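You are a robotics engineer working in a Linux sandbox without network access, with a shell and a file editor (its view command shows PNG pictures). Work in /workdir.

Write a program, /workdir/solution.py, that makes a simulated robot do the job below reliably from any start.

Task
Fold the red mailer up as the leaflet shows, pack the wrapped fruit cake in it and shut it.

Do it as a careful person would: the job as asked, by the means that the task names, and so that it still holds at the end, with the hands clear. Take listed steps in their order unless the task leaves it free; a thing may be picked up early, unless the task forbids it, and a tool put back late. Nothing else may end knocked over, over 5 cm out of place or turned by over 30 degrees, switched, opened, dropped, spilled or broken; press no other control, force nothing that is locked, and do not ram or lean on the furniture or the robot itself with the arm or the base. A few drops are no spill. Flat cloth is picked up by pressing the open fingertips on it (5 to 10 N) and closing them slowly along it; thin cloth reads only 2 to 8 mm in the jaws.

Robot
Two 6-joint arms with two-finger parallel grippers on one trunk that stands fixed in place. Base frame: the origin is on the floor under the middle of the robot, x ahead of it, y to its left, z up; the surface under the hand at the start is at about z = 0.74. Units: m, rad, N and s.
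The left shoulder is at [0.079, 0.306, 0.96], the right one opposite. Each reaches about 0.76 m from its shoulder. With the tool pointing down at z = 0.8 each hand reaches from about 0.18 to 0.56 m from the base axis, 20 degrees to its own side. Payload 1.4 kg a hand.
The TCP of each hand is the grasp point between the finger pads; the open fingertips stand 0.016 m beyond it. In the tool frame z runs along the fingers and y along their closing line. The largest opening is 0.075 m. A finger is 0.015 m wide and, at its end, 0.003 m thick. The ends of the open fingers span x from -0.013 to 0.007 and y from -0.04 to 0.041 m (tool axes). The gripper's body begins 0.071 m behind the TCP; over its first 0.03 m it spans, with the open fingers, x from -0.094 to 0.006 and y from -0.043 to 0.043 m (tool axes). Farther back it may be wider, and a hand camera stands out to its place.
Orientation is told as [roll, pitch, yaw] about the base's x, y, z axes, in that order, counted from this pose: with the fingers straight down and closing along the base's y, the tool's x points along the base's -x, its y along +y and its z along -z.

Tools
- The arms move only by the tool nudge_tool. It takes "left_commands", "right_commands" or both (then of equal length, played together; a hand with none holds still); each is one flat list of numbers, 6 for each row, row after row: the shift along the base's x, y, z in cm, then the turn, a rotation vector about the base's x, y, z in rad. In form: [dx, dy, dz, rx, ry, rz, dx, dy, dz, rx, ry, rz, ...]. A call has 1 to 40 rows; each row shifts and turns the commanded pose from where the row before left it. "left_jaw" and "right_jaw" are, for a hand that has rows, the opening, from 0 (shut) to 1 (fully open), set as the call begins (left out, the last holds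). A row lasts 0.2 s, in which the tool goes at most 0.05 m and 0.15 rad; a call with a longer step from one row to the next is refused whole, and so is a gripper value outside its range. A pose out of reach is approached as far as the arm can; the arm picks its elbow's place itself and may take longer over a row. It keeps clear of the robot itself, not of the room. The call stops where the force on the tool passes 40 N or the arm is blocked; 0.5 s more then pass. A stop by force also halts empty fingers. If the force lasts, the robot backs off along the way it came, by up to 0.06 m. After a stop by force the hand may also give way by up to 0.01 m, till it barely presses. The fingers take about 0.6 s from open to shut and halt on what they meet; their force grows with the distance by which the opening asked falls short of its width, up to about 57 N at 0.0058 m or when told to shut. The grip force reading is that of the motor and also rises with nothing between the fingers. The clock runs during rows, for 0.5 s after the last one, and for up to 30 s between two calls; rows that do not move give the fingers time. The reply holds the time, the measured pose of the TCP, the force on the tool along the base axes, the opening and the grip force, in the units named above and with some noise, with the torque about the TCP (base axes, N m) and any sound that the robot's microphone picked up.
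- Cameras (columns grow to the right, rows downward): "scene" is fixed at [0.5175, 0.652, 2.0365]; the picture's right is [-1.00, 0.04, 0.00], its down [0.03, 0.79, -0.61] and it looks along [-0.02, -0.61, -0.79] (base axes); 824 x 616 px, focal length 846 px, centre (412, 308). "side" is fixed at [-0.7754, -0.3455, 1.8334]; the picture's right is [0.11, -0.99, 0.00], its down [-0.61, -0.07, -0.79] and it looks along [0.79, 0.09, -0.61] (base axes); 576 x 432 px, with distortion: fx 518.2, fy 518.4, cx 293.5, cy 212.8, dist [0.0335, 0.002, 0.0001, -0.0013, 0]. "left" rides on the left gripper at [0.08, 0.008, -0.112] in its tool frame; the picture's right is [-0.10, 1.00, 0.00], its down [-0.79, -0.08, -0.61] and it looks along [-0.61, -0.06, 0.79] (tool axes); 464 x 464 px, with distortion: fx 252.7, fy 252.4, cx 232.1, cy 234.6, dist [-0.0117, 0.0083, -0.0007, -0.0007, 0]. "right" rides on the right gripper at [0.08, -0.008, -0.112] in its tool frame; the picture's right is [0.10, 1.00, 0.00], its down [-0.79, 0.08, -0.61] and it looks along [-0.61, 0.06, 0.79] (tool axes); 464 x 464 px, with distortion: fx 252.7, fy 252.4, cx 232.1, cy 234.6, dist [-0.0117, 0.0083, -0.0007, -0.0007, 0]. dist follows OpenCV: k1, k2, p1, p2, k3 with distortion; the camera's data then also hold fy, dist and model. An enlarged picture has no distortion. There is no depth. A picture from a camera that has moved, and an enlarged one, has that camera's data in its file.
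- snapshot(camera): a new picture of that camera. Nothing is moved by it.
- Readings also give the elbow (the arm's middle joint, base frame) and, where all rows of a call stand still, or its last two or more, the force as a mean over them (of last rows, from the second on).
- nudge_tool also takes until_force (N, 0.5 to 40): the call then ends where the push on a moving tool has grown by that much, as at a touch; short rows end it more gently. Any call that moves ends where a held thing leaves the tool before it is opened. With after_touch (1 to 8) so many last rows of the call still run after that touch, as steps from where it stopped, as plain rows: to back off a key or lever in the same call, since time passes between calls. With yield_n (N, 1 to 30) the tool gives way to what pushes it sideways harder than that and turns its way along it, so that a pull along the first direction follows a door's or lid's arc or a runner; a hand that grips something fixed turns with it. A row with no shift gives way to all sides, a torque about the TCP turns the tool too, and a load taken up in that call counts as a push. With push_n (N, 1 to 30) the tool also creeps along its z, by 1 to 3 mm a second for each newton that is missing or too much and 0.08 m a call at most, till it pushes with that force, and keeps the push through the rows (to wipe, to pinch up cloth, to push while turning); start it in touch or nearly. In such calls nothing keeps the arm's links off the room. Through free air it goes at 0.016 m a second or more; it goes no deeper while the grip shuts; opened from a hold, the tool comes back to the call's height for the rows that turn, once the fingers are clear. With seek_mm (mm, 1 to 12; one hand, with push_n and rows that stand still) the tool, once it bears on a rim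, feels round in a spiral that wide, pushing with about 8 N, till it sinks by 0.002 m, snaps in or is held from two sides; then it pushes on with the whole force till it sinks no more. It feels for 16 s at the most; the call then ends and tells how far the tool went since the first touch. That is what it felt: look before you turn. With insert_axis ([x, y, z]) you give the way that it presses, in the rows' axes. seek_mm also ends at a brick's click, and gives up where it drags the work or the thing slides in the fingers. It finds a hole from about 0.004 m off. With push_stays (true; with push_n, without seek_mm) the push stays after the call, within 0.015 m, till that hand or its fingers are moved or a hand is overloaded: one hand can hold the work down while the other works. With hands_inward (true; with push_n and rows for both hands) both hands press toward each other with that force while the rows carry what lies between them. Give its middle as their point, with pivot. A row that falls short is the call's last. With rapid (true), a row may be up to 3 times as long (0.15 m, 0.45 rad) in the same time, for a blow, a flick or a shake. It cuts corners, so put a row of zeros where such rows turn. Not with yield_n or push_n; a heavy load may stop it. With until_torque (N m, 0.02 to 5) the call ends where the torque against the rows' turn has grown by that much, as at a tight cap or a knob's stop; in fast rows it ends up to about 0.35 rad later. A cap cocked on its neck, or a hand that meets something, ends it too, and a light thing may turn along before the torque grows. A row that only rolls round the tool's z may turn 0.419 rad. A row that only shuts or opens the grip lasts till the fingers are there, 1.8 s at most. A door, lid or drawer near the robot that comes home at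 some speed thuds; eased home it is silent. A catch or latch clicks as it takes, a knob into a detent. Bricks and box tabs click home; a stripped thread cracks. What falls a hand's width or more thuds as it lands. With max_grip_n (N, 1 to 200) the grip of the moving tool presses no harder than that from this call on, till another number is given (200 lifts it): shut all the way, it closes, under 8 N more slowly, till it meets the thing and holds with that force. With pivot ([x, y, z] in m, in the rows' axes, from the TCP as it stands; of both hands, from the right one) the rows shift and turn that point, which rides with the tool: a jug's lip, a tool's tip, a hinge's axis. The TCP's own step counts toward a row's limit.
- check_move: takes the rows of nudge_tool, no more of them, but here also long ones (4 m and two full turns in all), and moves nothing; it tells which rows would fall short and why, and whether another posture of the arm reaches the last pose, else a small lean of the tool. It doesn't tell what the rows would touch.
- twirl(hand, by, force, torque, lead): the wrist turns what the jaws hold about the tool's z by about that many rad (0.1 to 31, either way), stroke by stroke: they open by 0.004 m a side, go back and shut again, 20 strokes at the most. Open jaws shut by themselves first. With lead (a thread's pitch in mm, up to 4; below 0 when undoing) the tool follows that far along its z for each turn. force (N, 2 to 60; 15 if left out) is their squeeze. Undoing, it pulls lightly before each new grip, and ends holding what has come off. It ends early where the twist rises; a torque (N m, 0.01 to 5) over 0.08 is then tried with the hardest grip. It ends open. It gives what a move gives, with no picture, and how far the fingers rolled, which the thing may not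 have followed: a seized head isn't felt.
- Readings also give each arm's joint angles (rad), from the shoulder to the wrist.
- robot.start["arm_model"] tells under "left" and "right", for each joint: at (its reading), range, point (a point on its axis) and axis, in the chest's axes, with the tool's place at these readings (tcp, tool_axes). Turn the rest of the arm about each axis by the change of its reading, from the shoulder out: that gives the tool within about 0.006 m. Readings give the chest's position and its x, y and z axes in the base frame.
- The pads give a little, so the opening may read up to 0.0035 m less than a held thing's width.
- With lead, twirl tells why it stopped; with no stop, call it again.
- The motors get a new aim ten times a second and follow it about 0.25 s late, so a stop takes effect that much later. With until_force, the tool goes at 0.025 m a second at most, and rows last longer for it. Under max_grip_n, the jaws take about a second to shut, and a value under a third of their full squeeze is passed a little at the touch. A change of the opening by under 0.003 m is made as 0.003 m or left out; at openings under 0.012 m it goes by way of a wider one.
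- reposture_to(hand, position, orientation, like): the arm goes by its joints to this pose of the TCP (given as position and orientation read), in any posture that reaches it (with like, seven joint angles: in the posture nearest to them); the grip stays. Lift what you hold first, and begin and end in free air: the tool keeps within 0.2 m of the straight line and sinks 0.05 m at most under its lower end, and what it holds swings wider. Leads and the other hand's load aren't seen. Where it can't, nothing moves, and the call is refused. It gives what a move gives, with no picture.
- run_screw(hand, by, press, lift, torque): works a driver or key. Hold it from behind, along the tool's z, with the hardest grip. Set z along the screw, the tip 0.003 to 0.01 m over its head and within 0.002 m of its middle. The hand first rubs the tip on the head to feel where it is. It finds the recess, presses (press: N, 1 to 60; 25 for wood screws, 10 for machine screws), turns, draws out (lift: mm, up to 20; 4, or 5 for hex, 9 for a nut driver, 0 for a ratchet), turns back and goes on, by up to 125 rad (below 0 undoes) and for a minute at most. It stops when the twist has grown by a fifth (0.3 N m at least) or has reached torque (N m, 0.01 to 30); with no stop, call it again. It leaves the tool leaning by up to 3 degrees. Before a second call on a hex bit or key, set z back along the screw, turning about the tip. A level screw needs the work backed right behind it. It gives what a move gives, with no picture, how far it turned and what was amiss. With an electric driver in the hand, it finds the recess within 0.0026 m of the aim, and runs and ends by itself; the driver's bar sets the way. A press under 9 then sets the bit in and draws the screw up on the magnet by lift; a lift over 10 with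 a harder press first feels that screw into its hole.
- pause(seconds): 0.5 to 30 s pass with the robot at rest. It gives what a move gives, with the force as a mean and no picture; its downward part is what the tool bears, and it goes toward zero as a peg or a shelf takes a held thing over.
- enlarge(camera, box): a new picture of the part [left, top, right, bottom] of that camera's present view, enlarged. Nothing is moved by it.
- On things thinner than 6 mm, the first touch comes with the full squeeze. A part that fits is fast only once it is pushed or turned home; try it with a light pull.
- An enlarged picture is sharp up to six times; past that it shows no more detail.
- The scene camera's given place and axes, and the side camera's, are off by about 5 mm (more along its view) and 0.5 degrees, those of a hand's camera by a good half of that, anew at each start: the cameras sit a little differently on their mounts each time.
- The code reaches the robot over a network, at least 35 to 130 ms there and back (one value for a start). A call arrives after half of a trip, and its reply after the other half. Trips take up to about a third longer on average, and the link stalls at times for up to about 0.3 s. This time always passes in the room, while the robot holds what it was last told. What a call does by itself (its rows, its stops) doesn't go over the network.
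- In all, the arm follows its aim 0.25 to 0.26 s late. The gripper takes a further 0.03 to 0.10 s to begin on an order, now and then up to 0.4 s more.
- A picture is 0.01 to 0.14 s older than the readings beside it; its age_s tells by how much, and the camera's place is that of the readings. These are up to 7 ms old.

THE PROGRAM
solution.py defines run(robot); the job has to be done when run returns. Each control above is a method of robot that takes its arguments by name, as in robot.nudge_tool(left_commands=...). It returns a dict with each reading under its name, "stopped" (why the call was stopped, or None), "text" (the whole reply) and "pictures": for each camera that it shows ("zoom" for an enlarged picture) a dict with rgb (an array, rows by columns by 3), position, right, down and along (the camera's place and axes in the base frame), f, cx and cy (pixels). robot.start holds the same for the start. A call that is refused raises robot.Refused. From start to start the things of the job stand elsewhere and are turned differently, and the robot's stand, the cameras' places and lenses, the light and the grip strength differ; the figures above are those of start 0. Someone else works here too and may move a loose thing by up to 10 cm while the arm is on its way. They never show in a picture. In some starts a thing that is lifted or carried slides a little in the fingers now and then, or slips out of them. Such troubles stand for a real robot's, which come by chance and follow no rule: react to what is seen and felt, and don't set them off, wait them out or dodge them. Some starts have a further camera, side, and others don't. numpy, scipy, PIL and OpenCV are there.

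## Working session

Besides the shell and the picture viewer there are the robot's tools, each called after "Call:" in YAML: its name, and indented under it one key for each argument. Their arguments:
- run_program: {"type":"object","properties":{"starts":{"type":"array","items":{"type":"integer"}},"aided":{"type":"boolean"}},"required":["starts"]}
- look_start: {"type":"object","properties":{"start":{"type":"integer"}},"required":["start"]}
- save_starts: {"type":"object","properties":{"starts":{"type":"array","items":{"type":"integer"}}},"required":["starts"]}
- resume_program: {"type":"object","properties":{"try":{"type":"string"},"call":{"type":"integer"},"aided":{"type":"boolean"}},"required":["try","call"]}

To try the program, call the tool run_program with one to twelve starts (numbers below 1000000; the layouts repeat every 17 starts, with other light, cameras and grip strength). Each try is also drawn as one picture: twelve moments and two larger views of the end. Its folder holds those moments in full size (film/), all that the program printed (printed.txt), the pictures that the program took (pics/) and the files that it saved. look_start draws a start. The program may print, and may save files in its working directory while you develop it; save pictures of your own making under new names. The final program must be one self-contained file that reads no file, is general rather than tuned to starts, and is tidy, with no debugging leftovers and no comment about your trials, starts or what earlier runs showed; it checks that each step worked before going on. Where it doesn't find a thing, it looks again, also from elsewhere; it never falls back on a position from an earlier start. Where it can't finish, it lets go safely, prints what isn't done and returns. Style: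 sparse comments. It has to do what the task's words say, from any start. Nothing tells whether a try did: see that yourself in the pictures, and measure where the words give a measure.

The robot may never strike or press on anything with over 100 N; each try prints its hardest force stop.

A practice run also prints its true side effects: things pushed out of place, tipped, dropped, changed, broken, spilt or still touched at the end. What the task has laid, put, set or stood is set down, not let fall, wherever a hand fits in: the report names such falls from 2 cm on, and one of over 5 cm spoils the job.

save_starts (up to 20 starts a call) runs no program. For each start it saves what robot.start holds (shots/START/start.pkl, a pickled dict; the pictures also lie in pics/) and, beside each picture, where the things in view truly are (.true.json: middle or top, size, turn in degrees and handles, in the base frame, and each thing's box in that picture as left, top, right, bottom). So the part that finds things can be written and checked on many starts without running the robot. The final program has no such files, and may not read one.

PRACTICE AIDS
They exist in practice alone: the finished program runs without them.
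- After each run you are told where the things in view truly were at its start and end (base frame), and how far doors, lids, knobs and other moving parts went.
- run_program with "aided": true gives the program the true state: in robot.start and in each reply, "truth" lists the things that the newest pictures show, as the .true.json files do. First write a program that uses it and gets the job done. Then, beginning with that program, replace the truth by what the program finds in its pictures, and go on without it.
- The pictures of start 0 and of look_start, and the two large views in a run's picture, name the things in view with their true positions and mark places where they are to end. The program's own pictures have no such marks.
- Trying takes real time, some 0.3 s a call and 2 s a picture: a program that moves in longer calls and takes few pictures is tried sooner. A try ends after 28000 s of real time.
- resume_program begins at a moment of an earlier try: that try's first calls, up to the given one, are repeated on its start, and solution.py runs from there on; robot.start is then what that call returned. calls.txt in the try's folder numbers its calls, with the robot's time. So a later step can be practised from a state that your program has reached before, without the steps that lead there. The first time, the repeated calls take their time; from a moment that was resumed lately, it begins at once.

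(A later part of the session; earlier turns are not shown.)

```bash
cd /workdir && cat f1.py
```

```text
def sole(R, opening=0.0):
    """How far the lowest corner of the fingertips lies below their middle."""
    return 6 * abs(R[2, 0]) + (opening / 2 + 3) * abs(R[2, 1])


def blend(x, knots, axes):
    """Tool axes part way along a list of them."""
    place = np.interp(x, knots, range(len(knots)))
    i = min(int(place), len(knots) - 2)
    return rot((place - i) * rotvec(axes[i + 1] @ axes[i].T)) @ axes[i]


def normal(panel, angles):
    return placement(panel, angles)[0][:, 2]


def press(rig, side, point, R, force):
    """Comes down on the card with shut fingers and keeps leaning on it."""
    point = point + sole(R) * Z
    rig.go(side, (point + 12 * Z, R))
    rig.go(side, (point + 2 * Z, R), (point - force / 7 * Z, R, -force * Z), step=5, hold=1, tag='press')


def release(rig, side, height=110):
    point, R, _ = rig.aim[side]
    rig.go(side, (point + 5 * Z, R), (point + 18 * Z, R), (np.r_[point[:2], height], R))


def hold_flat(rig, side):
    R = hand(side, 170, 8)
    rig.go(side, (at(side, 0, 205, 100), R), jaws=0)
    press(rig, side, at(side, 0, 205, CARD), R, 22)


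def inside(side):
    return hand(side, 180, 24, 180)


def hold_floor(rig, side):
    R = inside(side)
    rig.go(side, (at(side, -45, 130, 170), R), (at(side, -35, 62, 110), R), (at(side, -22, 62, 45), R), jaws=0)
    press(rig, side, at(side, -10, 62, CARD), R, 12)


def leave_floor(rig, side):
    point, R, _ = rig.aim[side]
    rig.go(side, (point + 5 * Z, R), (point + (-10, 0, 45), R), (point + (-25, 0, 110), R), (at(side, -45, 130, 170), R))


def hold_rim(rig, side):
    R = hand(side, 180, 34, 100)
    rig.go(side, (at(side, -30, 190, 170), R), (at(side, -20, 150, 130), R), (at(side, 0, 112, 90), R), jaws=0)
    press(rig, side, at(side, 0, 105, 66.5), R, 24)


def leave_rim(rig, side):
    point, R, _ = rig.aim[side]
    rig.go(side, (point + 5 * Z, R), (at(side, 0, 112, 90), R), (at(side, -20, 150, 130), R), (at(side, -30, 190, 170), R))


def take_front(rig, side, y, lean=0, force=35):
    """Grips the standing front wall by its faces."""
    R = turn(Y, rig.angles['front'] - 90) @ hand(side, 90, lean)
    grip, above = (on('front', at(side, -61.5 - reach, y, 1.5), rig.angles) for reach in (24, 85))
    rig.go(side, (above + 50 * Z, R), (above, R), jaws=32)
    rig.go(side, (grip, R), hold=1)
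    rig.grip(side, 0, force)
    if not 0.5 < rig.opening(side) < 6:
        raise Trouble('the front wall is not in the fingers')
    return grip, R


def let_go(rig, side):
    point, R, _ = rig.aim[side]
    rig.go(side, (point, R))
    rig.grip(side, 28)
    rig.go(side, (point - 75 * R[:, 2], R), tag='let go')


def on_front(side, angle, force=4.2):
    """A fingertip on the free edge of the front wall, later on its outside."""
    angles = {'front': angle}
    along, _, square = placement('front', angles)[0].T
    if angle < 90:
        point = on('front', at(side, -124, 78, 0), angles) - (np.interp(angle, [30, 70], [-1, 4]), 0, np.interp(angle, [30, 70], [20, 14]))
    else:
        point = on('front', at(side, -112, 78, -4), angles)
    R = turn(Y, np.interp(angle, [30, 70], [-20, 0])) @ hand(side, 90, 25)
    return point, R, force * (square + along * np.interp(angle, [15, 70], [1.8, 0]))


def fold_front_wall(rig, side, top):
    """Lifts the wall by the corner that juts over the table's edge, and bends it far past upright."""
    first = max(rig.angles['front'], 0)
    start, R, _ = on_front(side, first, 0)
    holding = hand(-side, 180, 25)
    rig.move({-side: [(at(side, 20, 15, 70), holding)], side: [(at(side, -135, 88, 100), R)]}, jaws=0)
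    press(rig, -side, at(side, 20, 15, CARD), holding, 22)
    rig.go(side, (start + at(side, -14, 6, 40), R))
    rig.go(side, (start + at(side, -12, 6, 0), R), (start, R, (7 if first < 20 else 1) * X), step=10, hold=1, tag='edge')
    angles = np.r_[np.linspace(3, 60, 16), np.linspace(70, top, 12)]
    rig.go(side, *[on_front(side, a, np.interp(a, [120, 156], [4.2, 7.5])) for a in angles if a > first], tag='arc')
    rig.wait(10)
    rig.go(side, *[on_front(side, a, f) for a, f in ((148, 3), (140, 2), (125, 1.5), (110, 1), (95, 0), (80, 0))], tag='off')
    rig.move({s: [(rig.aim[s][0] + 5 * Z, None), (np.r_[rig.aim[s][0][:2], 110], None)] for s in SIDES}, tag='front done')


def behind_lid(side, angle, moment=1.0, x=None):
    """A fingertip on the outside of the lid, bending the back wall to this angle."""
    x = x or np.interp(angle, [20, 80, 95, 112], [280, 262, 258, 232])
    angles = {'back': angle, 'lid': min(moment, 1) * np.interp(x, [124, 260], [0, 11])}
    point = on('lid', at(side, x, 55, np.interp(angle, [20, 80, 112], [-20, -14, -3])), angles)
    axes = [hand(side, *way) for way in ((218, 56, 133), (160, 50, 115), (105, 14, 70), (120, 10, 150))]
    return point, blend(angle, [50, 90, 115, 145], axes), moment * 270 / (x - 61.5) * normal('lid', angles)


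def beside_lid(side, angle, y=175):
    point, R, _ = behind_lid(side, angle, 0)
    return at(side, point[0], y, point[2]), R


def lift_back_wall(rig, side):
    """One hand tips the card by its front wall so that the other gets under the lid and lifts it."""
    under = behind_lid(side, 0)[1]
    rig.go(side, (at(side, 100, 170, 130), hand(side, 180, 40, 133)), (at(side, 275, 125, 70), under), (at(side, 275, 125, 16), under), jaws=0)
    grip, R = take_front(rig, -side, 45)
    pivot, roll = at(-side, 0, 238, 0), turn(X, side * 7)
    rig.go(-side, (pivot + roll @ (grip - pivot), roll @ R), hold=2, tag='tilt')
    rig.go(side, (at(side, 280, 68, 16), under), step=25, tag='under')
    rig.go(-side, (grip, R), step=10, tag='lowered')
    R, foot = turn(Y, 4) @ hand(-side, 90), at(-side, -64, 45, 2)
    rig.go(-side, (foot + 12 * Z, R), jaws=62)
    rig.go(-side, (foot + 5 * Z, R), (foot, R, push(-22 * Z, 32 * X)), step=5, hold=1, tag='pinned')
    rig.go(side, *[behind_lid(side, a) for a in np.linspace(10, 95, 12)], tag='arc')
    rig.wait(3)
    rig.go(side, *[behind_lid(side, a, f) for a, f in ((85, 0.8), (70, 0.4), (55, 0), (33, 0))], beside_lid(side, 33), tag='back')
    release(rig, -side)


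def crease_back_wall(rig, side, top):
    start = min(rig.angles['back'] - 6, 75)
    hold_flat(rig, -side)
    rig.go(side, (at(side, 60, 215, 190), hand(side, 170, 40, 120)), beside_lid(side, start), jaws=0)
    rig.go(side, behind_lid(side, start, 0), tag='under')
    rig.go(side, *[behind_lid(side, a, np.interp(a, [start, 100], [0, 1])) for a in np.linspace(start, 122, 10)], tag='arc')
    slide = [behind_lid(side, 122, 0.8, x) for x in (200, 170, 140, 113)]
    rig.go(side, *slide, step=15, tag='slid')
    rig.go(side, *[behind_lid(side, a, np.interp(a, [122, 156], [0.9, 1.45]), 113) for a in np.linspace(126, top, 6)], tag='pressed')
    rig.wait(10)
    rig.go(side, *[behind_lid(side, a, 0.6, 113) for a in (top - 8, 136, 128)], *slide[::-1],
           *[behind_lid(side, a, np.interp(a, [90, 140], [0, 1])) for a in (122, 114, 106, 100, 94, 88, 82, 78)], tag='off')
    rig.go(side, beside_lid(side, 78, 190))
    release(rig, -side)


def on_ear(side, wall, angles, angle, moment=1.0):
    """A fingertip on the outside of an ear, bending it to this angle."""
    ear = (f'{wall} ear', side)
    angles = {**angles, ear: angle}
    if wall == 'back':
        R = blend(angle, [0, 70, 140], [hand(side, 200, 54, 108), hand(side, 208, 54, 118), hand(side, 222, 54, 138)])
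        x = 61.5 + np.interp(angle, [30, 100], [26, 32])
    else:
        R, x = hand(side, 242, 12, 125), -95.5
    return on(ear, at(side, x, 141, -4), angles), R, moment * 2.1 * normal(ear, angles)


def fold_ear(rig, side, wall, top=150):
    start, R, _ = on_ear(side, wall, rig.angles, 0, 0)
    room = 20 + 0.8 * max(0, -rig.angles[f'{wall} ear', side])
    if wall == 'back':
        start = start + room * X
        way = [at(side, 30, 195, 110), at(side, start[0], 178, 70), at(side, start[0], 160, 35), start]
    else:
        start = start - (room + 8) * X
        way = [np.r_[start[:2], 100], start]
    rig.go(side, *[(point, R) for point in way], jaws=0, tag='at ear')
    rig.go(side, *[on_ear(side, wall, rig.angles, a, np.interp(a, [-10, 10], [0, 1])) for a in np.linspace(-10, top, 12)], tag='ear')
    rig.wait(6)
    path = [on_ear(side, wall, rig.angles, a, np.interp(a, [85, top], [0, 1])) for a in np.linspace(top - 10, 70, 6)]
    point, R, _ = path[-1]
    rig.go(side, *path, (point - 75 * R[:, 2], R), tag='off')


def fold_ears(rig, side, edge_side):
    """The side panel that juts over the table's edge is never pressed."""
    if side == edge_side:
        hold_flat(rig, -side)
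    else:
        hold_floor(rig, -side)
    for wall in ('back', 'front'):
        if rig.angles[f'{wall} ear', side] < 50:
            fold_ear(rig, side, wall)
    (release if side == edge_side else leave_floor)(rig, -side)


def square_walls(rig, side, extra):
    """Pushes the walls upright again where folding the ears has opened them."""
    hold_flat(rig, -side)
    if rig.angles['front'] < 86:
        R = hand(side, 100, 15, 160)
        low, high = (on('front', at(side, -104, 80, -6), {'front': a}) for a in (50, 95 + extra))
        rig.go(side, (np.r_[low[:2], 100], R), (low, R), jaws=0)
        rig.go(side, (high, R, 2 * X), hold=12, step=15, tag='squared')
        rig.go(side, (low, R), (np.r_[low[:2], 110], R))
    if rig.angles['back'] < 86:
        start = min(rig.angles['back'] - 8, 70)
        rig.go(side, (at(side, 0, 210, 170), hand(side, 170, 40, 120)), beside_lid(side, start), behind_lid(side, start, 0), jaws=0, tag='behind')
        rig.go(side, *[behind_lid(side, a, 0.3) for a in (72, 84, 97 + extra)], hold=12, tag='squared')
        rig.go(side, behind_lid(side, 85, 0), step=8)
        rig.go(side, behind_lid(side, 72, 0), beside_lid(side, 72, 190), tag='off')
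    release(rig, -side)


def crease_side(rig, side, top=64):
    """Rolls the mailer over the foot of a side wall, so that the table bends that wall up."""
    grip, R = take_front(rig, side, 68, -12, 200)
    hinge, foot, upright = at(side, 0, 108.2, 0), np.array([-61.5, 0, 1.5]), turn(Y, 90 - rig.angles['front'])
    grip, R = foot + upright @ (grip - foot), upright @ R

    def rolled(angle, moment):
        roll = turn(X, -side * angle)
        point = hinge + roll @ (grip - hinge)
        return point, roll @ R, np.r_[0, 0, -4, push(-4 * Z, hinge - point)[3] - side * 0.17 * moment, 0, 0]

    rig.go(side, rolled(0, 0), tag='upright')
    rig.go(side, *[rolled(a, 1) for a in np.linspace(8, top, 8)], tag='rolled')
    rig.wait(8)
    rig.go(side, *[rolled(a, a > 40) for a in np.linspace(top - 8, 0, 8)], (grip, R), tag='back')
    let_go(rig, side)


def over_wall(side):
    """The inner fingertip's way up a side panel and over the wall's top, with the force it needs."""
    for a in (25, 35, 47, 60, 75, 88):
        c, s, _ = heading(a)
        yield at(side, -8, 108 + 125 * c + np.interp(a, [25, 35, 60], [14, 0, 4]), 125 * s - 20), 1.3 * (a > 30) * at(side, 0, -1, c)
    for a in (0, 20, 40, 60, 80, 100, 115):
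        c, s, _ = heading(a)
        yield at(side, -8, 106 - 41 * s + 3 * c, 66 + 41 * c + 3 * s), 3.7 * at(side, 0, -c, -s)


def roll_side(rig, side):
    """Raises a side wall, rolls its inner wall over the ears and presses the tabs home; tells whether they clicked."""
    hold_floor(rig, -side)
    R, half, path = inside(side), at(side, 0, 25.5, 0), []
    for i, (point, force) in enumerate(over_wall(side)):
        lean = turn(X, -side * np.interp(i, [2, 6], [25, 0]))
        path.append((point + lean @ half, lean @ R, push(force, -lean @ half)))
    rig.go(side, (np.r_[path[0][0][:2], 150], path[0][1]), path[0], jaws=48, tag='outside')
    rig.go(side, *path[1:], step=20, tag='roll')
    for opening, z in ((44, 35), (37, 22), (29, 17)):
        rig.go(side, (at(side, -8, 110.5 - opening / 2, z), R), jaws=opening, tag='close')
    rig.go(-side, (rig.aim[-side][0] + 14 * Z, None))
    rig.go(side, (at(side, -8, 104, 19), R), jaws=0, force=55, hold=4, tag='squeeze')
    rig.go(side, (at(side, -8, 105, 19), R), jaws=0, force=5, hold=3, tag='ease')
    rig.go(side, (at(side, -8, 105, 11), R, -6 * Z), step=2, hold=2, tag='slide')
    rig.go(side, (at(side, -8, 105, 12), R), (at(side, -8, 105, 90), R), jaws=26, tag='up')
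    rig.go(side, (at(side, -3, 102.5, 80), R), jaws=0, hold=2)
    rig.go(side, (at(side, -3, 102.5, 69), R), (at(side, -3, 102.5, 67), R, -11 * Z), step=5, hold=2, tag='click')
    rig.go(side, (at(side, -3, 102.5, 72), R), (at(side, -25, 102.5, 120), R), (at(side, -45, 150, 170), R), tag='off')
    leave_floor(rig, -side)


def on_wing(side, angles, angle, moment=1.0):
    """A fingertip on the outside of a lid wing, bending it to this angle."""
    wing = ('wing', side)
    angles = {**angles, wing: angle, 'lid': angles['lid'] + 8 * moment * heading(angle)[0]}
    R = blend(angle, [0, 70], [hand(side, 228, 42, 122), hand(side, 232, 34, 122)])
    return on(wing, at(side, 180, 139, -5), angles), R, moment * 3.5 * normal(wing, angles)


def fold_wing(rig, side, top):
    grip, held = take_front(rig, -side, 45, 25)
    rig.go(-side, (grip, held, -8 * Z), tag='holding')
    start, R, _ = on_wing(side, rig.angles, 0, 0)
    rig.go(side, (at(side, 10, 190, 140), R), (at(side, start[0] + 10, 172, 122), R), (start + 11 * X, R), jaws=0, tag='at wing')
    rig.go(side, *[on_wing(side, rig.angles, a, min(1, a / 12)) for a in np.linspace(0, top, 12)], tag='wing')
    rig.wait(8)
    path = [on_wing(side, rig.angles, a, np.interp(a, [85, top], [0, 1])) for a in np.linspace(top - 10, 70, 6)]
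    rig.go(side, *path, (at(side, -20, 190, 150), None), tag='off')
    let_go(rig, -side)


def on_flap_edge(side, lid, flap, strain=0.0):
    """The tuck flap's free edge between the fingers."""
    angles = {'back': 90, 'lid': lid, 'flap': flap}
    into, across = -at(side, *heading(18)), -side * Z
    R = placement('flap', angles)[0] @ np.c_[np.cross(across, into), across, into]
    return on('flap', at(side, 268, 55, 1.5), angles), R, strain * np.r_[-3.6 * normal('lid', angles), -0.2 * Y]


def crease_flap(rig, side, top):
    hold_rim(rig, -side)
    grip, R, _ = on_flap_edge(side, rig.angles['lid'], max(rig.angles['flap'], 20))
    rig.go(side, (at(side, -20, 130, 250), R), (grip - 45 * R[:, 2], R), jaws=64, tag='over flap')
    rig.go(side, (grip, R), hold=1)
    rig.grip(side, 0, 35)
    if not 0.5 < rig.opening(side) < 8:
        raise Trouble('the tuck flap is not in the fingers')
    rig.go(side, *[on_flap_edge(side, *way) for way in ((-5, 50, 0.6), (-12, 75, 1), (-24, 95, 1), (-36, top, 1))], hold=2, tag='creased')
    rig.wait(5)
    back = ((-27, 100, 0.6), (-15, 80, 0.2), (0, 62, -0.3), (12, 60, -0.3), (0, 60, 0))
    rig.go(side, *[on_flap_edge(side, *way) for way in back], step=20, tag='relaxed')
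    rig.grip(side, 50)
    grip, R, _ = rig.aim[side]
    rig.go(side, (grip - 55 * R[:, 2], R), tag='let go')
    leave_rim(rig, -side)


def on_lid(side, angle, moment=1.0):
    """A fingertip on the outside of the lid."""
    angles = {'back': 90, 'lid': angle}
    point = on('lid', at(side, 226, -15, np.interp(angle, [0, 30], [-15, -4.5])), angles)
    return point, hand(side, 90, 32, 130), moment * 2.8 * normal('lid', angles)


def crease_lid(rig, side):
    hold_rim(rig, -side)
    first = rig.angles['lid'] - 5
    start, R, _ = on_lid(side, first, 0)
    rig.go(side, (at(side, 20, 20, 255), R), (np.r_[start[:2] - (10, 0), 228], R), (start, R), jaws=0, tag='behind')
    rig.go(side, *[on_lid(side, a, np.clip(a / 10, 0, 1)) for a in np.linspace(first + 5, 85, 14)], step=25, tag='lid')
    rig.wait(8)
    rig.go(side, *[on_lid(side, a, 0) for a in (75, 60, 45, 35)], step=15, tag='eased')
    rig.go(side, (rig.aim[side][0] + 50 * Z, None))
    leave_rim(rig, -side)


def on_flap(side, lid, flap, strain=0.85, reach=31):
    """A fingertip on the outside of the tuck flap, with the force that holds flap and lid at these angles."""
    angles = {'back': 90, 'lid': lid, 'flap': flap}
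    along, _, square = placement('flap', angles)[0].T
    bend = 5 * (flap - 57) / reach
    pull = (7 * (lid - 46) - bend * (reach + 119 * heading(flap)[0])) / 119
    return on('flap', at(side, 243.6 + reach, -15, -4.5), angles), hand(side, 90, 32, 130), strain * (bend * square + pull * along)


def tuck_flap(rig, side):
    """Bends the flap in behind the front wall, then presses the lid down."""
    hold_rim(rig, -side)
    start, R, _ = on_flap(side, rig.angles['lid'], rig.angles['flap'], 0)
    rig.go(side, (start + at(side, -8, 40, 80), R), (start + (-8, 0, 30), R), (start + (-4, 0, 10), R), jaws=0)
    rig.go(side, (start, R), step=15, tag='on flap')
    spot, held, down = rig.aim[-side]
    for way in ((60, 70), (64, 80), (61, 90), (57, 100), (57, 108), (64, 108), (72, 105)):
        point, R, force = on_flap(side, *way)
        rig.move({side: [(point, R, force)], -side: [(spot, held, down[:3] - 0.5 * force[0] * X)]}, step=6, hold=1, tag=str(way))
    rig.move({side: [(point + (-3, 0, 0), R), (point + (-16, 0, 6), R)], -side: [(spot, held, down)]}, step=5, tag='eased')
    rig.go(side, ((-75, 0, 135), R), tag='off')
    rig.go(side, ((-35, 0, 135), R), ((-45, 0, 74), R, -2 * Z), step=10, tag='down')
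    leave_rim(rig, -side)
    rig.go(side, ((-48, 0, 69), R, -8 * Z), step=5, tag='shut')
    rig.wait(10)
    rig.go(side, ((-48, 0, 74), R), ((-48, 0, 87), R), step=2, tag='eased')
    rig.go(side, (at(side, -70, 60, 160), R), tag='up')
```

```bash
cd /workdir && cat j1.py dev.py x1.py b.sh
```

```text
class Job:
    """Takes the leaflet's steps in their order, and looks after each whether it worked."""

    def __init__(self, robot):
        self.rig = Hands(robot, robot.start)
        self.eyes = Eyes(robot, self.rig)
        self.pose = self.cake = self.room = None
        self.packed = False

    def withdraw(self):
        self.rig.set_frame(np.clip(self.pose, (375, -130, -8), (430, 95, 8)))
        return self.eyes.views_from({s: ready(s, self.packed) for s in SIDES})

    def back_off(self):
        """Frees both hands after a mishap."""
        rig = self.rig
        for side in SIDES:
            if rig.opening(side) > 0.5:
                with suppress(Trouble):
                    rig.grip(side, min(rig.opening(side) + 20, JAWS))
        for side in sorted(SIDES, key=lambda s: -rig.aim[s][0][2]):
            point, R, _ = rig.aim[side]
            if point[2] < 200:
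                with suppress(Trouble):
                    point = point - 50 * R[:, 2] + 10 * Z
                    rig.go(side, (point, R), (np.r_[point[:2], max(point[2], 130)], R), step=15, hold=3)
        rig.sync()

    def look(self, outcome={}):
        """Finds the mailer and its folds anew, and makes its frame that of the hands."""
        views = self.withdraw()
        _, self.pose, self.rig.angles = find_mailer(views, self.pose, self.rig.angles, outcome)
        seen = None if self.packed else find_cake(views, self.cake, (120, 120))
        self.cake = self.cake if seen is None else seen
        self.rig.set_frame(self.pose)

    def look_for_cake(self, views):
        for pictures in (lambda: views, self.eyes.overview, lambda: self.eyes.circle((620, 50))):
            self.cake = find_cake(pictures(), (550, 0, 0), (300, 500))
            if self.cake is not None:
                return
        raise Trouble('the cake was not found')

    def map_room(self):
        eyes = self.eyes
        self.room = Room(*table_votes(eyes.views, eyes.poses[0]), eyes.poses[0], self.first_cake)

    def reach_cake(self, sides, grasps):
        """Comes over the cake until it is seen to lie between the fingers; tells the hand and grasp, or None."""
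        rig, side = self.rig, None
        for _ in range(6):
            rig.set_frame(self.cake)
            found = cake_grasp(rig, [side] if side else sides, grasps)
            if not found:
                if side:
                    rig.go(side, over(rig.aim[side][:2], 70))
                return None
            if not side:
                rig.go(found[0], over(found[1], 130), jaws=JAWS)
            side, grasp = found
            views = self.eyes.views_from({side: over(grasp, 45)})
            seen = find_cake(views, self.cake, (110, 110))
            if seen is None:
                raise Trouble('the cake is not where it was')
            seen[2] = self.cake[2] + (seen[2] - self.cake[2] + 90) % 180 - 90
            still, self.cake = np.abs(seen - self.cake).max() < 4, seen
            if still:
                rig.set_frame(self.cake)
                return found
        raise Trouble('the cake does not lie still')

    def park_cake(self, needed):
        rig = self.rig
        packer, goal = self.room.parking(self.cake, needed, {s: rig.arms[s].points[0] for s in SIDES})
        rig.set_frame(self.cake)
        if not cake_grasp(rig, SIDES, CAKE_GRASPS[2:]):
            return turn_cake(rig)
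        found = self.reach_cake((packer, -packer), CAKE_GRASPS[2:])
        if found:
            grip_cake(rig, *found)
            self.cake = shift_cake(rig, *found, self.cake, goal)

    def pack_cake(self):
        rig = self.rig
        side = LEFT if ((self.cake - self.pose) @ heading(self.pose[2] + 90)) > 0 else RIGHT
        found = self.reach_cake([side], CAKE_GRASPS[:4])
        if not found:
            return self.park_cake(self.room.needed(self.pose, {'work': self.pose}))
        grip_cake(rig, *found)
        rig.set_frame(self.pose)
        lay_cake(rig, side)
        self.packed = True

    def try_to(self, action, *arguments, outcome={}):
        try:
            action(*arguments)
        except Trouble as trouble:
            print(f'Trying again: {trouble}')
            self.back_off()
        self.look(outcome)

    def in_the_way(self, needed):
        return not self.packed and needed(placed(CAKE_OUTLINE, self.cake)).min() < 10

    def slide(self, goal):
        route = self.room.route(self.pose, goal)
        self.pose = carry(self.rig, route) if self.rig.angles['front'] > 60 else drag(self.rig, self.room, route)

    def arrange(self, stage):
        """Gets the cake out of the way and the mailer to where the stage needs it."""
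        room = self.room
        for _ in range(12):
            if room.suits(stage, self.pose) and not self.in_the_way(room.needed(self.pose, {stage: self.pose})):
                return
            needed = room.needed(self.pose, {name: room.goals[name] for name in (['edge', 'lift'] if stage == 'edge' else [stage])})
            if self.in_the_way(needed):
                self.try_to(self.park_cake, needed)
            else:
                self.try_to(self.slide, room.goals[stage])
        raise Trouble('the mailer and the cake could not be put in place')

    def fold(self, what, stage, least, outcome, action, *arguments):
        """Repeats an action until the folds that it is to make are seen to stand."""
        for _ in range(4):
            if all(self.rig.angles[name] >= angle for name, angle in least.items()):
                return
            self.arrange(stage)
            self.try_to(action, self.rig, *arguments, outcome=outcome)
        if any(self.rig.angles[name] < angle for name, angle in least.items()):
            raise Trouble(f'{what} would not stay folded')

    def set_out(self):
        eyes = self.eyes
        eyes.survey()
        self.pose = eyes.poses[0]
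        self.look_for_cake(eyes.views)
        self.first_cake = self.cake
        self.map_room()
        self.withdraw()
        self.arrange('edge')
        eyes.study(self.pose, self.room.home)
        self.pose = eyes.poses[-1]
        self.map_room()
        self.look()

    def raise_ends(self):
        edge = self.room.edge
        self.fold('the front wall', 'edge', {'front': 72}, {'front': 86}, fold_front_wall, edge, 160)
        self.fold('the back wall', 'lift', {'back': 22}, {'back': 42, 'lid': 3}, lift_back_wall, self.room.lifter)
        self.fold('the back wall', 'lift', {'back': 72}, {'back': 88, 'lid': 3}, crease_back_wall, edge, 150)

    def turn_in_ears(self):
        edge = self.room.edge
        for side in (-edge, edge):
            ears = ('front ear', side), ('back ear', side)
            self.fold('an ear', 'work', dict.fromkeys(ears, 50), {**dict.fromkeys(ears, 85), 'front': 80, 'back': 80}, fold_ears, side, edge)

    def lock_sides(self):
        rig, edge = self.rig, self.room.edge
        self.fold('an end wall', 'work', {'front': 83, 'back': 83}, {'front': 86, 'back': 86}, square_walls, edge, 0)
        for side in (edge, -edge):
            outer = 'outer', side
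            self.fold('a side wall', 'work', {outer: 22}, {outer: 33}, crease_side, side)
            self.fold('a side wall', 'work', {outer: 82}, {outer: 90, ('rim', side): 81, ('inner', side): 98, 'front': 89, 'back': 89}, roll_side, side)

    def pack(self):
        for _ in range(5):
            self.arrange('work')
            self.try_to(self.pack_cake)
            if self.packed:
                return
        raise Trouble('the cake could not be packed')

    def shut(self):
        side = LEFT if self.room.home[1] > -30 else RIGHT
        for s in SIDES:
            self.fold('a lid wing', 'work', {('wing', s): 80}, {('wing', s): 90}, fold_wing, s, 152)
        self.fold('the tuck flap', 'work', {'flap': 50}, {'flap': 62, 'lid': -4}, crease_flap, side, 114)
        self.fold('the lid', 'work', {'lid': 35}, {'lid': 50}, crease_lid, side)
        self.fold('the lid', 'work', {'lid': 85, 'flap': 80}, {'lid': 90, 'flap': 90}, tuck_flap, side)


import pickle, os, time
TN={'front wall':'front','back wall':'back','lid':'lid','tuck flap':'flap'}
for _s in SIDES:
    for _a,_b in (('front ear','front ear'),('back ear','back ear'),('outer wall','outer'),('wall top','rim'),('inner wall','inner'),('lid wing','wing')): TN[NAME[_s]+' '+_a]=(_b,_s)
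def sn(k): return k[:2] if isinstance(k,str) else 'RL'[k[1]>0]+(k[0][0]+'e' if 'ear' in k[0] else k[0][0])
def f1(v): return '['+' '.join('%.1f'%x for x in v)+']'
def f0(v): return '['+' '.join('%d'%round(x) for x in v)+']'
class T:
    ang={}; shown={}; box=None; cake=None; gauge=None; log=[]; marks=[]; calls=0; tilt=0; ctilt=0; cz=0
def note(reply):
    for t in reply.get('truth',[]):
        if t['name']=='red mailer': T.box=np.r_[np.array(t['centre'][:2])*1000,t['yaw']+90]; T.tilt=t['tilt']
        elif 'cake' in t['name']: T.cake=np.r_[np.array(t['centre'][:2])*1000,t['yaw']]; T.ctilt=t['tilt']; T.cz=t['centre'][2]*1000-740
        elif t['name'][11:] in TN: T.ang[TN[t['name'][11:]]]=t['now']
def mine(p):
    a,b=T.gauge; return np.r_[b[:2]+turn(Z,b[2]-a[2])[:2,:2]@(p-a)[:2],p[2]+b[2]-a[2]]
def wrap(d,m=360): return np.r_[d[:2],(d[2]+m/2)%m-m/2]
class Spy:
    def __init__(s,robot): s.r=robot; s.start=robot.start; s.Refused=robot.Refused; note(s.start)
    def __getattr__(s,name):
        def call(**k):
            r=getattr(s.r,name)(**k); T.calls+=1; note(r); return r
        return call
_Hands=Hands
class Hands(_Hands):
    def move(s,paths,tag=None,**k):
        try: _Hands.move(s,paths,**k)
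        except Trouble as e:
            s.say('TROUBLE %s %s'%(tag,e),paths); raise
        if tag: s.say(tag,paths)
        elif s.extra(): print('  ',s.extra())
    def extra(s):
        return ''.join(' <'+l[:150]+'>' for l in s.reply['text'].split('\n') if l and not l.startswith(('t:','left_','right_','left joints','right joints','chest','stops so','stopped')))
    def say(s,tag,hs=()):
        o='   '+tag
        for h in hs: o+=' %s%s e%s F%s w%.1f'%(NAME[h][0],f0(s.tip(h)[0]),f0(s.tip(h)[0]-s.aim[h][0]),f0(s.axes.T@s.reply.get(NAME[h]+'_mean force',s.read(h,'ft_force'))),s.opening(h))
        if T.gauge is not None and T.box is not None:
            for nm,p,tl in (('box',T.box,T.tilt),('cake',T.cake,T.ctilt)):
                if np.abs(p-T.shown.get(nm,0)).max()>1.5 or abs(tl-T.shown.get(nm+'t',0))>1:
                    q=mine(p); o+=' %s%s/%d'%(nm,f0(wrap(np.r_[(s.axes.T@(np.r_[q[:2],740]-s.origin))[:2],q[2]-np.degrees(rotvec(s.axes)[2])])),tl); T.shown[nm]=p; T.shown[nm+'t']=tl
        for k,v in T.ang.items():
            if abs(v-T.shown.get(k,0))>1.5: o+=' %s=%d'%(sn(k),round(v)); T.shown[k]=v
        print(o+s.extra())
_Eyes=Eyes
class Eyes(_Eyes):
    def view(s,side):
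        pic=s.robot.snapshot(camera=NAME[side])['pictures'][NAME[side]]; H=s.rig
        T.log.append(dict(side=side,pic=pic,w=H.opening(side),err=H.arms[side].errors.copy(),box=T.box,cake=T.cake,ang=dict(T.ang),gauge=T.gauge,call=T.calls,ctilt=T.ctilt))
        v=View(pic,H.arms[side],H.opening(side)); v.n=len(T.log)-1; return v
    def sight(s,views):
        n=_Eyes.sight(s,views); T.gauge=None if T.box is None else (T.box,s.poses[-1])
        print('cal %d/%d'%(n,len(views)),*map(f1,s.poses),'true',T.box,'rms %.2f'%np.sqrt(np.mean(calibrate.left**2))); return n
_find_mailer=find_mailer
def find_mailer(views,pose,angles,outcome):
    t=time.time(); bad,p,a=_find_mailer(views,pose,angles,outcome); T.marks.append(('mailer',[v.n for v in views],pose,dict(angles),outcome,p,a))
    o='look #%d bad %.3f %s'%(T.calls,bad,f0(p))
    if T.gauge is None: print(o,*['%s=%d'%(sn(k),round(a[k])) for k in a if k in outcome or abs(a[k]-angles[k])>3]); return bad,p,a
    e=wrap(p-mine(T.box)); print(o,'err',f1(e),*['%s=%d(%d)'%(sn(k),round(a[k]),round(T.ang[k])) for k in a if k in outcome or abs(a[k]-T.ang[k])>5])
    if CHEAT:
        a={k:(T.ang[k] if abs(a[k]-T.ang[k])>3 else a[k]) for k in a}
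        if np.abs(e).max()>5: p=p-e; print('   (true pose used)')
        bad=0
    return bad,p,a
_find_cake=find_cake
def find_cake(views,centre,reach):
    p=_find_cake(views,centre,reach); T.marks.append(('cake',[getattr(v,'n',-1) for v in views],centre,reach,p))
    print('   cake',None if p is None else (f0(p),_find_cake.info if hasattr(_find_cake,'info') else find_cake.info,f1(wrap(p-mine(T.cake),180)) if T.gauge else ''))
    if CHEAT and T.gauge and len(views)==1 and (p is None or np.abs(wrap(p-mine(T.cake),180)).max()>6): p=mine(T.cake); print('   (true cake used)')
    return p
_Job=Job
class Job(_Job):
    def map_room(s):
        _Job.map_room(s); r=s.room; print('room',r.angle,'%.0f'%r.offset,*map(f0,r.goals.values()),NAME[r.lifter])
    def try_to(s,action,*a,**k):
        print('>',action.__name__,*[x for x in a if isinstance(x,int)],'#%d'%T.calls,'t%.0f'%s.rig.reply['t']); s.save()
        if STOP(s,action): raise SystemExit
        _Job.try_to(s,action,*a,**k)
    def save(s):
        T.marks.append(('state',T.calls,dict(pose=s.pose,cake=s.cake,angles=dict(s.rig.angles),packed=s.packed,gauge=T.gauge,err={k:a.errors for k,a in s.rig.arms.items()},sent=dict(s.rig.sent),room={k:getattr(s.room,k) for k in ('angle','offset','edge','home','lifter','goals')})))
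def dump(robot):
    st={k:v for k,v in robot.start.items()}
    for l in T.log: l['pic']=dict(l['pic'],rgb=cv2.imencode('.png',l['pic']['rgb'],[cv2.IMWRITE_PNG_COMPRESSION,1])[1])
    pickle.dump((st,T.log,T.marks),open('log.pkl','wb'))
CHEAT=True
STOP=lambda job,action: False


def run(robot):
    job = Job(Spy(robot))
    try:
        for part in (job.set_out, job.raise_ends, job.turn_in_ears, job.lock_sides, job.pack, job.shut): part()
        print('DONE')
    except Trouble as e: print('GAVE UP', e)
    except SystemExit: pass
    finally:
        dump(robot)
cat k1.py f1.py p1.py p2.py p3.py f2.py p4.py j1.py dev.py "$@" > solution.py
```

```bash
cd /workdir && cat p1.py p2.py p4.py
```

```text
def spaced(outline, step=7.0):
    corners = np.array(outline, float)
    return np.vstack([np.linspace(a, b, int(np.linalg.norm(b - a) / step) + 1, endpoint=False)
                      for a, b in zip(corners, np.roll(corners, -1, 0))])


def level(points, height):
    return np.c_[points, np.full(len(points), height)]


FACES = {name: [level(spaced(panel[3]), z) for z in (0, CARD / 2, CARD)] for name, panel in PANELS.items()}


def mailer_faces(angles):
    faces = []
    for name, layers in FACES.items():
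        R, t = placement(name, angles)
        faces += [layer @ R.T + t for layer in layers]
    return faces


def cake_slice(height, inset):
    x, y, corner = 75 - inset, 27.5 - inset, 4
    return level(spaced(symmetric([(-x, y - corner), (corner - x, y), (x - corner, y), (x, y - corner)]), 4), height)


CAKE = [cake_slice(*layer) for layer in ((1, 3), (5, 0), (12, 0), (19, 0), (26, 0), (33, 0), (37.5, 4))]


def laid(points, pose):
    """Points of a thing that lies on the table at (x, y, yaw), in the base frame."""
    return points @ turn(Z, pose[2]).T + (pose[0], pose[1], TABLE)


def sample(image, pixels):
    """Bilinear lookup; NaN outside the picture."""
    return ndimage.map_coordinates(image, [pixels[..., 1], pixels[..., 0]], order=1, cval=np.nan)


class View:
    """A hand camera's picture, sorted by colour at twice its size."""

    def __init__(self, picture, arm, opening):
        self.arm, self.joints = arm, arm.joints_of(picture)
        self.focal = 2 * np.array([picture['f'], picture.get('fy', picture['f'])])
        self.centre = 2 * np.array([picture['cx'], picture['cy']]) + SHIFT
        self.lens = picture.get('dist', [0] * 5)
        self.rgb = cv2.resize(cv2.GaussianBlur(picture['rgb'].astype(np.float32), (0, 0), 0.6), None, fx=2, fy=2)
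        self.place()
        r, g, b = cv2.split(self.rgb / (self.rgb.sum(2, keepdims=True) + 20))
        self.own = self.gripper(opening)
        dark = (self.rgb.max(2) < 90) & (np.abs(r - b) < 0.09) & (r > b - 0.01) & (g < r + 0.02)
        self.hidden = self.own | (cv2.dilate(cv2.erode(dark.astype(np.uint8), None, iterations=3), None, iterations=6) > 0)
        red, cake = r - 2 * g + b > 0.2, (g - b > 0.042) & (r - g < 1.1 * (g - b)) & (r - b < 0.26)
        self.masks = {'mailer': red, 'beside': ~red, 'cake': cake, 'green': cake & (g > r), 'cream': cake & (g < r)}
        self.fields = {}

    def place(self):
        self.position, self.axes = self.arm.camera(self.joints)

    def project(self, points):
        local = (points - self.position) @ self.axes
        x, y = np.moveaxis(np.clip(local[..., :2] / np.maximum(local[..., 2:], 5), -2, 2), -1, 0)
        k1, k2, p1, p2, _ = self.lens
        square = x * x + y * y
        gain = 1 + k1 * square + k2 * square ** 2 + 2 * (p1 * y + p2 * x)
        return np.stack([x * gain + p2 * square, y * gain + p1 * square], -1) * self.focal + self.centre

    def vote(self, colour, points):
        """1 for points that fall on a colour, -1 beside it, 0 out of sight."""
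        votes = np.pad(np.where(self.hidden, 0, 2 * self.masks[colour].astype(np.int8) - 1), 1)
        pixels = np.clip(self.project(points) + 1.5, 0, len(votes) - 1).astype(int)
        return votes[pixels[..., 1], pixels[..., 0]]

    def draw(self, outlines):
        mask = np.zeros(self.rgb.shape[:2], np.uint8)
        for pixels in outlines:
            cv2.fillPoly(mask, [np.int32(pixels * 16)], 1, shift=4)
        return mask

    def gripper(self, opening):
        tip, R = self.arm.pose(self.joints)
        finger = np.array([(6, 0, 0), (6, 3, 0), (-6, 3, 0), (-6, 0, 0), (6, 0, -78), (6, 32, -78), (-50, 32, -61), (-95, 0, -63)])
        body = np.array([(x, y, z) for x in (-94, 10) for y in (-72, 72) for z in (-74, -141)])
        parts = [(finger + (0, opening / 2, 0)) * (1, s, 1) for s in SIDES] + [body]
        hulls = [cv2.convexHull(np.float32(self.project(tip + part @ R.T)))[:, 0] for part in parts]
        return cv2.dilate(self.draw(hulls), None, iterations=16) > 0

    def distance(self, thing):
        """Signed distance to the thing's edge in the picture, NaN where a gripper hides it."""
        if thing not in self.fields:
            inside = cv2.morphologyEx(self.masks[thing].astype(np.uint8), cv2.MORPH_CLOSE, np.ones((7, 7)))
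            inside = cv2.morphologyEx(inside, cv2.MORPH_OPEN, np.ones((3, 3))) > 0
            away = [cv2.distanceTransform(np.uint8(~part | self.hidden), cv2.DIST_L2, 5) for part in (inside, ~inside)]
            field = np.clip(np.where(inside, 0.5 - away[1], away[0] - 0.5), -200, 200)
            self.fields[thing] = np.where(self.hidden, np.nan, cv2.GaussianBlur(field, (0, 0), 1))
        return self.fields[thing]

    def contour(self, faces):
        """Which points of the faces lie on their common silhouette."""
        outlines = [self.project(face) for face in faces]
        filled = cv2.morphologyEx(self.draw(outlines), cv2.MORPH_CLOSE, np.ones((7, 7)))
        return sample(cv2.erode(filled, None).astype(np.float32), np.vstack(outlines)) < 0.6

    def mismatch(self, thing, faces):
        """Pixels where the picture and the faces clearly disagree, and pixels where both show the thing."""
        field, drawn = self.distance(thing), self.draw([self.project(face) for face in faces])
        near, core = cv2.dilate(drawn, None, iterations=40) > 0, cv2.erode(drawn, None, iterations=6) > 0
        extra = near & (cv2.dilate(drawn, None, iterations=6) == 0) & (field < -3)
        return extra.sum() + (core & (field > 5)).sum(), (core & (field < 0)).sum()


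def fit(views, thing, shape, guess, spread, scales=(24, 16, 10, 6, 4, 3, 2, 1.5, 1.5)):
    """Moves a shape's parameters until its silhouettes lie on the thing's edges; also tells how many points do."""
    x, spread = np.array(guess, float), np.array(spread, float)
    for scale in scales:
        faces = shape(x)
        rims = [view.contour(faces) for view in views]

        def errors(values):
            points = np.vstack(shape(values))
            return np.concatenate([sample(v.distance(thing), v.project(points[rim])) for v, rim in zip(views, rims)])

        for _ in range(2):
            error = errors(x)
            slopes = np.array([(errors(x + 0.02 * step) - error) / 0.02 for step in np.diag(spread)]).T
            seen = np.isfinite(slopes).all(1)
            error, slopes = error[seen], slopes[seen]
            weighted = slopes.T / (scale ** 2 + error ** 2) / 8
            x -= spread * np.linalg.solve(weighted @ slopes + np.eye(len(x)), weighted @ error + (x - guess) / spread)
    return x, int((np.abs(error) < 3).sum()), len(error)


BLANK = mailer_faces({})
AROUND_BLANK = symmetric([(-150, 60), (-150, 130), (-115, 190), (-85, 215), (-40, 265), (40, 265), (85, 215), (125, 185),
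                          (200, 175), (255, 130), (315, 100), (325, 30)])


def dots(faces):
    """Some points well inside the faces."""
    return np.vstack([0.7 * face[::8] + 0.3 * face.mean(0) for face in faces[1::3]])


BLANK_PATTERN = [('mailer', dots(BLANK)), ('beside', level(spaced(AROUND_BLANK, 40), 0))]


def search(views, pattern, centre, reach, steps):
    """The pose around a centre at which the points of a pattern best fall on their colours, and its score."""
    xs, ys, yaws = (c + np.arange(-r, r + 1, s) for c, r, s in zip(centre, reach, steps))
    spots = level(np.stack(np.meshgrid(xs, ys), -1).reshape(-1, 2), TABLE)
    found = []
    for yaw in yaws:
        scores = np.min([sum(view.vote(colour, spots[:, None] + points @ turn(Z, yaw).T).mean(1) for view in views)
                         for colour, points in pattern], 0)
        found.append((scores.max(), (*spots[scores.argmax(), :2], yaw)))
    score, pose = max(found)
    return np.array(pose, float), score


def sight_blank(view, pose):
    """Where the camera truly stands in the frame of the flat card, or None."""
    def placed(x):
        return turn(Z, pose[2]) @ rot(np.radians(x[3:])), np.r_[pose[:2], TABLE] + x[:3]

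    def shape(x):
        R, t = placed(x)
        return [face @ R.T + t for face in BLANK]

    x, good, count = fit([view], 'mailer', shape, np.zeros(6), [25, 25, 15, 4, 4, 4])
    wrong, right = view.mismatch('mailer', shape(x))
    sight_blank.info = good, count, wrong, right
    if good < max(100, 0.7 * count) or wrong > 0.02 * right:
        return None
    R, t = placed(x)
    return (view.position - t) @ R, R.T @ view.axes


def fingertip_pixels(view):
    """Where the ends of the open fingers should show."""
    tip, R = view.arm.pose(view.joints)
    return view.project(tip + np.array([(5.5, s * 39, 0) for s in SIDES]) @ R.T)


def find_fingertips(views, half=44):
    """Where they do show: the topmost points that stay dark in all pictures."""
    bright = np.max([view.rgb.max(2) for view in views], 0)
    tips = []
    for u, v in fingertip_pixels(views[0]).astype(int) - half:
        window = bright[v:v + 2 * half, u:u + 2 * half]
        labels = ndimage.label(window < np.percentile(window, [3, 50]).mean())[0]
        rows, columns = np.nonzero(labels == np.bincount(labels[-1], labels[-1] > 0).argmax())
        top = rows < rows.min() + 6
        tips.append((u + columns[top].mean(), v + rows[top].mean() - 3.5))
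    return np.array(tips)


def calibrate(arms, sightings, fingertips, poses):
    """Fits the arms' errors and the card's poses to the sightings and to the fingertips' pixels."""
    count = 2 * len(ARM_ERRORS)

    def errors(x):
        for arm, values in zip(arms, x[:count].reshape(2, -1)):
            arm.correct(values)
        found = []
        for view, place, axes, index in sightings:
            pose, ray = x[count:].reshape(-1, 3)[index], axes @ (0, -0.39, 0.92)
            sight = -ray * place[2] / ray[2]
            view.place()
            R = view.axes @ axes.T
            found.append(np.r_[(view.position + R @ sight * (1 + view.arm.depth) - laid(place + sight, pose)) / 1.1,
                               np.degrees(rotvec(R @ turn(Z, -pose[2]))) / 0.25])
        for view, pixels in fingertips:
            view.place()
            found.append((fingertip_pixels(view) - pixels).ravel() / 1.2)
        return np.concatenate([x[:count]] + [e / (1 + e @ e / 40) ** 0.25 for e in found])

    x = least_squares(errors, np.concatenate([arm.errors for arm in arms] + list(poses)), ftol=1e-3, max_nfev=20).x
    calibrate.left = errors(x)[count:]
    return x[count:].reshape(-1, 3)


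def cake_dots(xs):
    return np.array([(x, y, z) for x in xs for y in (-14, 14) for z in (22, 32)], float)


CAKE_PATTERN = [('cream', cake_dots((-60, -45))), ('green', cake_dots((-13, 13))), ('cream', cake_dots((45, 60)))]
FOLDS = list(PANELS)[1:]


def find_cake(views, centre, reach):
    """The pose of the cake on the table within reach of a centre, or None."""
    found = [(*search([view], CAKE_PATTERN, centre, (*reach, 90), (11, 11, 15)), view) for view in views]
    found = sorted((one for one in found if one[1] > 0.5), key=lambda one: -one[1])
    for guess, _, _ in found:
        seeing = [view for pose, _, view in found if np.linalg.norm((pose - guess)[:2]) < 40]
        pose, good, count = fit(seeing, 'cake', lambda x: [laid(face, x) for face in CAKE], guess, (15, 15, 10))
        find_cake.info = len(seeing), good, count
        if good > max(30, 0.55 * count):
            return pose
    return None


def fit_mailer(views, pose, angles, loose):
    """The mailer's pose and folds nearest to a guess, after the share of its pixels that they do not explain."""
    def shape(x):
        return [laid(face, x) for face in mailer_faces(dict(zip(FOLDS, x[3:])))]

    guess, spread = [*pose, *(angles[name] for name in FOLDS)], [10, 10, 5, *(20 if name in loose else 3 for name in FOLDS)]
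    x = fit(views, 'mailer', shape, guess, spread)[0]
    wrong, right = np.sum([view.mismatch('mailer', shape(x)) for view in views], 0)
    return wrong / (wrong + right + 1), x[:3], dict(zip(FOLDS, x[3:]))


def find_mailer(views, pose, angles, outcome):
    """Tries the folds that a step should have left and those before it; searches around if neither fits."""
    return min((fit_mailer(views, pose, guess, outcome) for guess in ({**angles, **outcome}, angles)[:1 + bool(outcome)]), key=lambda found: found[0])


OVERVIEW = [{LEFT: ((390, 300, 320), (195, 30, 195)), RIGHT: ((360, -170, 320), (180, 22, 180))},
            {LEFT: ((360, 130, 320), (180, 22, 180)), RIGHT: ((410, -220, 320), (170, 38, 170))}]
AROUND = {LEFT: [(199, 25, 149), (111, 35, 111), (89, 35, 159), (67, 35, 137)],
          RIGHT: [(177, 22, 177), (199, 35, 129), (243, 35, 173), (89, 35, 159)]}
CLOSE = [((0, 190, 150), (170, 8, 90)), ((-10, 70, 120), (180, 24, 180)), ((-30, 30, 150), (90, 0, 90)), ((-20, 90, 130), (90, 28, 100)),
         ((-20, 20, 170), (235, 14, 130)), ((50, 110, 150), (215, 42, 115)), ((110, 90, 130), (150, 35, 125))]


class Eyes:
    """Takes the hand cameras' pictures, and calibrates the arms on the flat card."""

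    def __init__(self, robot, rig):
        self.robot, self.rig = robot, rig
        self.views, self.sightings, self.fingertips, self.poses = [], [], [], []

    def view(self, side):
        picture = self.robot.snapshot(camera=NAME[side])['pictures'][NAME[side]]
        return View(picture, self.rig.arms[side], self.rig.opening(side))

    def views_from(self, poses):
        self.rig.move({side: [pose] for side, pose in poses.items()}, hold=2)
        return [self.view(side) for side in poses]

    def sight(self, views):
        """Calibrates anew with these pictures of the flat card, and tells how many showed it well."""
        pose, before = self.poses[-1], len(self.sightings)
        for view in views:
            found = sight_blank(view, pose) or sight_blank(view, search([view], BLANK_PATTERN, pose, (150, 150, 16), (15, 15, 4))[0])
            self.sightings += [(view, *found, len(self.poses) - 1)] if found else []
        self.poses = list(calibrate(list(self.rig.arms.values()), self.sightings, self.fingertips, self.poses))
        for view in self.views:
            view.place()
        self.rig.aim_here()
        return len(self.sightings) - before

    def facing(self, side, target, R, height=295):
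        """A pose over the free middle of the table from which the camera has the target in its open field."""
        eye, sight = R @ self.rig.arms[side].eye, R @ (-0.24, 0, 0.97)
        x, y, _ = np.r_[target[:2], 0] + sight * (height + eye[2]) / sight[2] - eye
        return at(side, np.clip(x, 300, 450), np.clip(side * y, -110, 260), height), R

    def circle(self, target):
        """Pictures of a spot on the table from all around."""
        rig, views = self.rig, []
        rig.set_frame(BASE)
        for side in SIDES[::-1]:
            rig.go(-side, (at(-side, 370, 380, 310), hand(-side, 180, 25, 180)))
            for axes in AROUND[side]:
                pose = self.facing(side, target, hand(side, *axes))
                views += self.views_from({side: pose}) if rig.reaches(side, pose) else []
        return views

    def overview(self):
        self.rig.set_frame(BASE)
        return [view for poses in OVERVIEW for view in self.views_from({s: (point, hand(s, *axes)) for s, (point, axes) in poses.items()})]

    def spot_blank(self, views):
        guesses = [(*search([view], BLANK_PATTERN, (450, 0, 0), (250, 400, 180), (25, 25, 8)), view) for view in views]
        return next(([pose] for pose, _, view in sorted(guesses, key=lambda guess: -guess[1]) if sight_blank(view, pose)), [])

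    def survey(self):
        """Looks over the table and finds the flat card."""
        rig = self.rig
        self.views = [View(self.robot.start['pictures'][NAME[s]], rig.arms[s], rig.opening(s)) for s in SIDES]
        rig.move({s: [((max(rig.aim[s][0][0], 345), rig.aim[s][0][1], 315), hand(s, 180, 24, 180))] for s in SIDES}, jaws=JAWS)
        self.views += self.overview()
        self.poses = self.spot_blank(self.views) or self.spot_blank(self.circle((400, -100)))
        if not self.poses:
            raise Trouble('the flat mailer was not found')
        self.sight(self.views)
        self.views += self.circle(laid(50 * X, self.poses[0]))
        for arm in rig.arms.values():
            own = [view for view in self.views if view.arm is arm]
            self.fingertips.append((own[0], find_fingertips(own)))
        self.sight([view for view in self.views if all(view is not old[0] for old in self.sightings)])

    def study(self, pose, home):
        """Calibrates on the flat card in the postures that the work will need."""
        rig = self.rig
        rig.set_frame(home)
        views = self.views_from({s: ready(s) for s in SIDES})
        for side in SIDES:
            rig.go(-side, ready(-side, True))
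            for point, axes in CLOSE:
                views += self.views_from({side: (at(side, *point), hand(side, *axes))})
            rig.go(side, ready(side, True))
        self.poses.append(pose)
        if self.sight(views) < len(views) / 2:
            raise Trouble('the flat mailer was not seen well enough')
```

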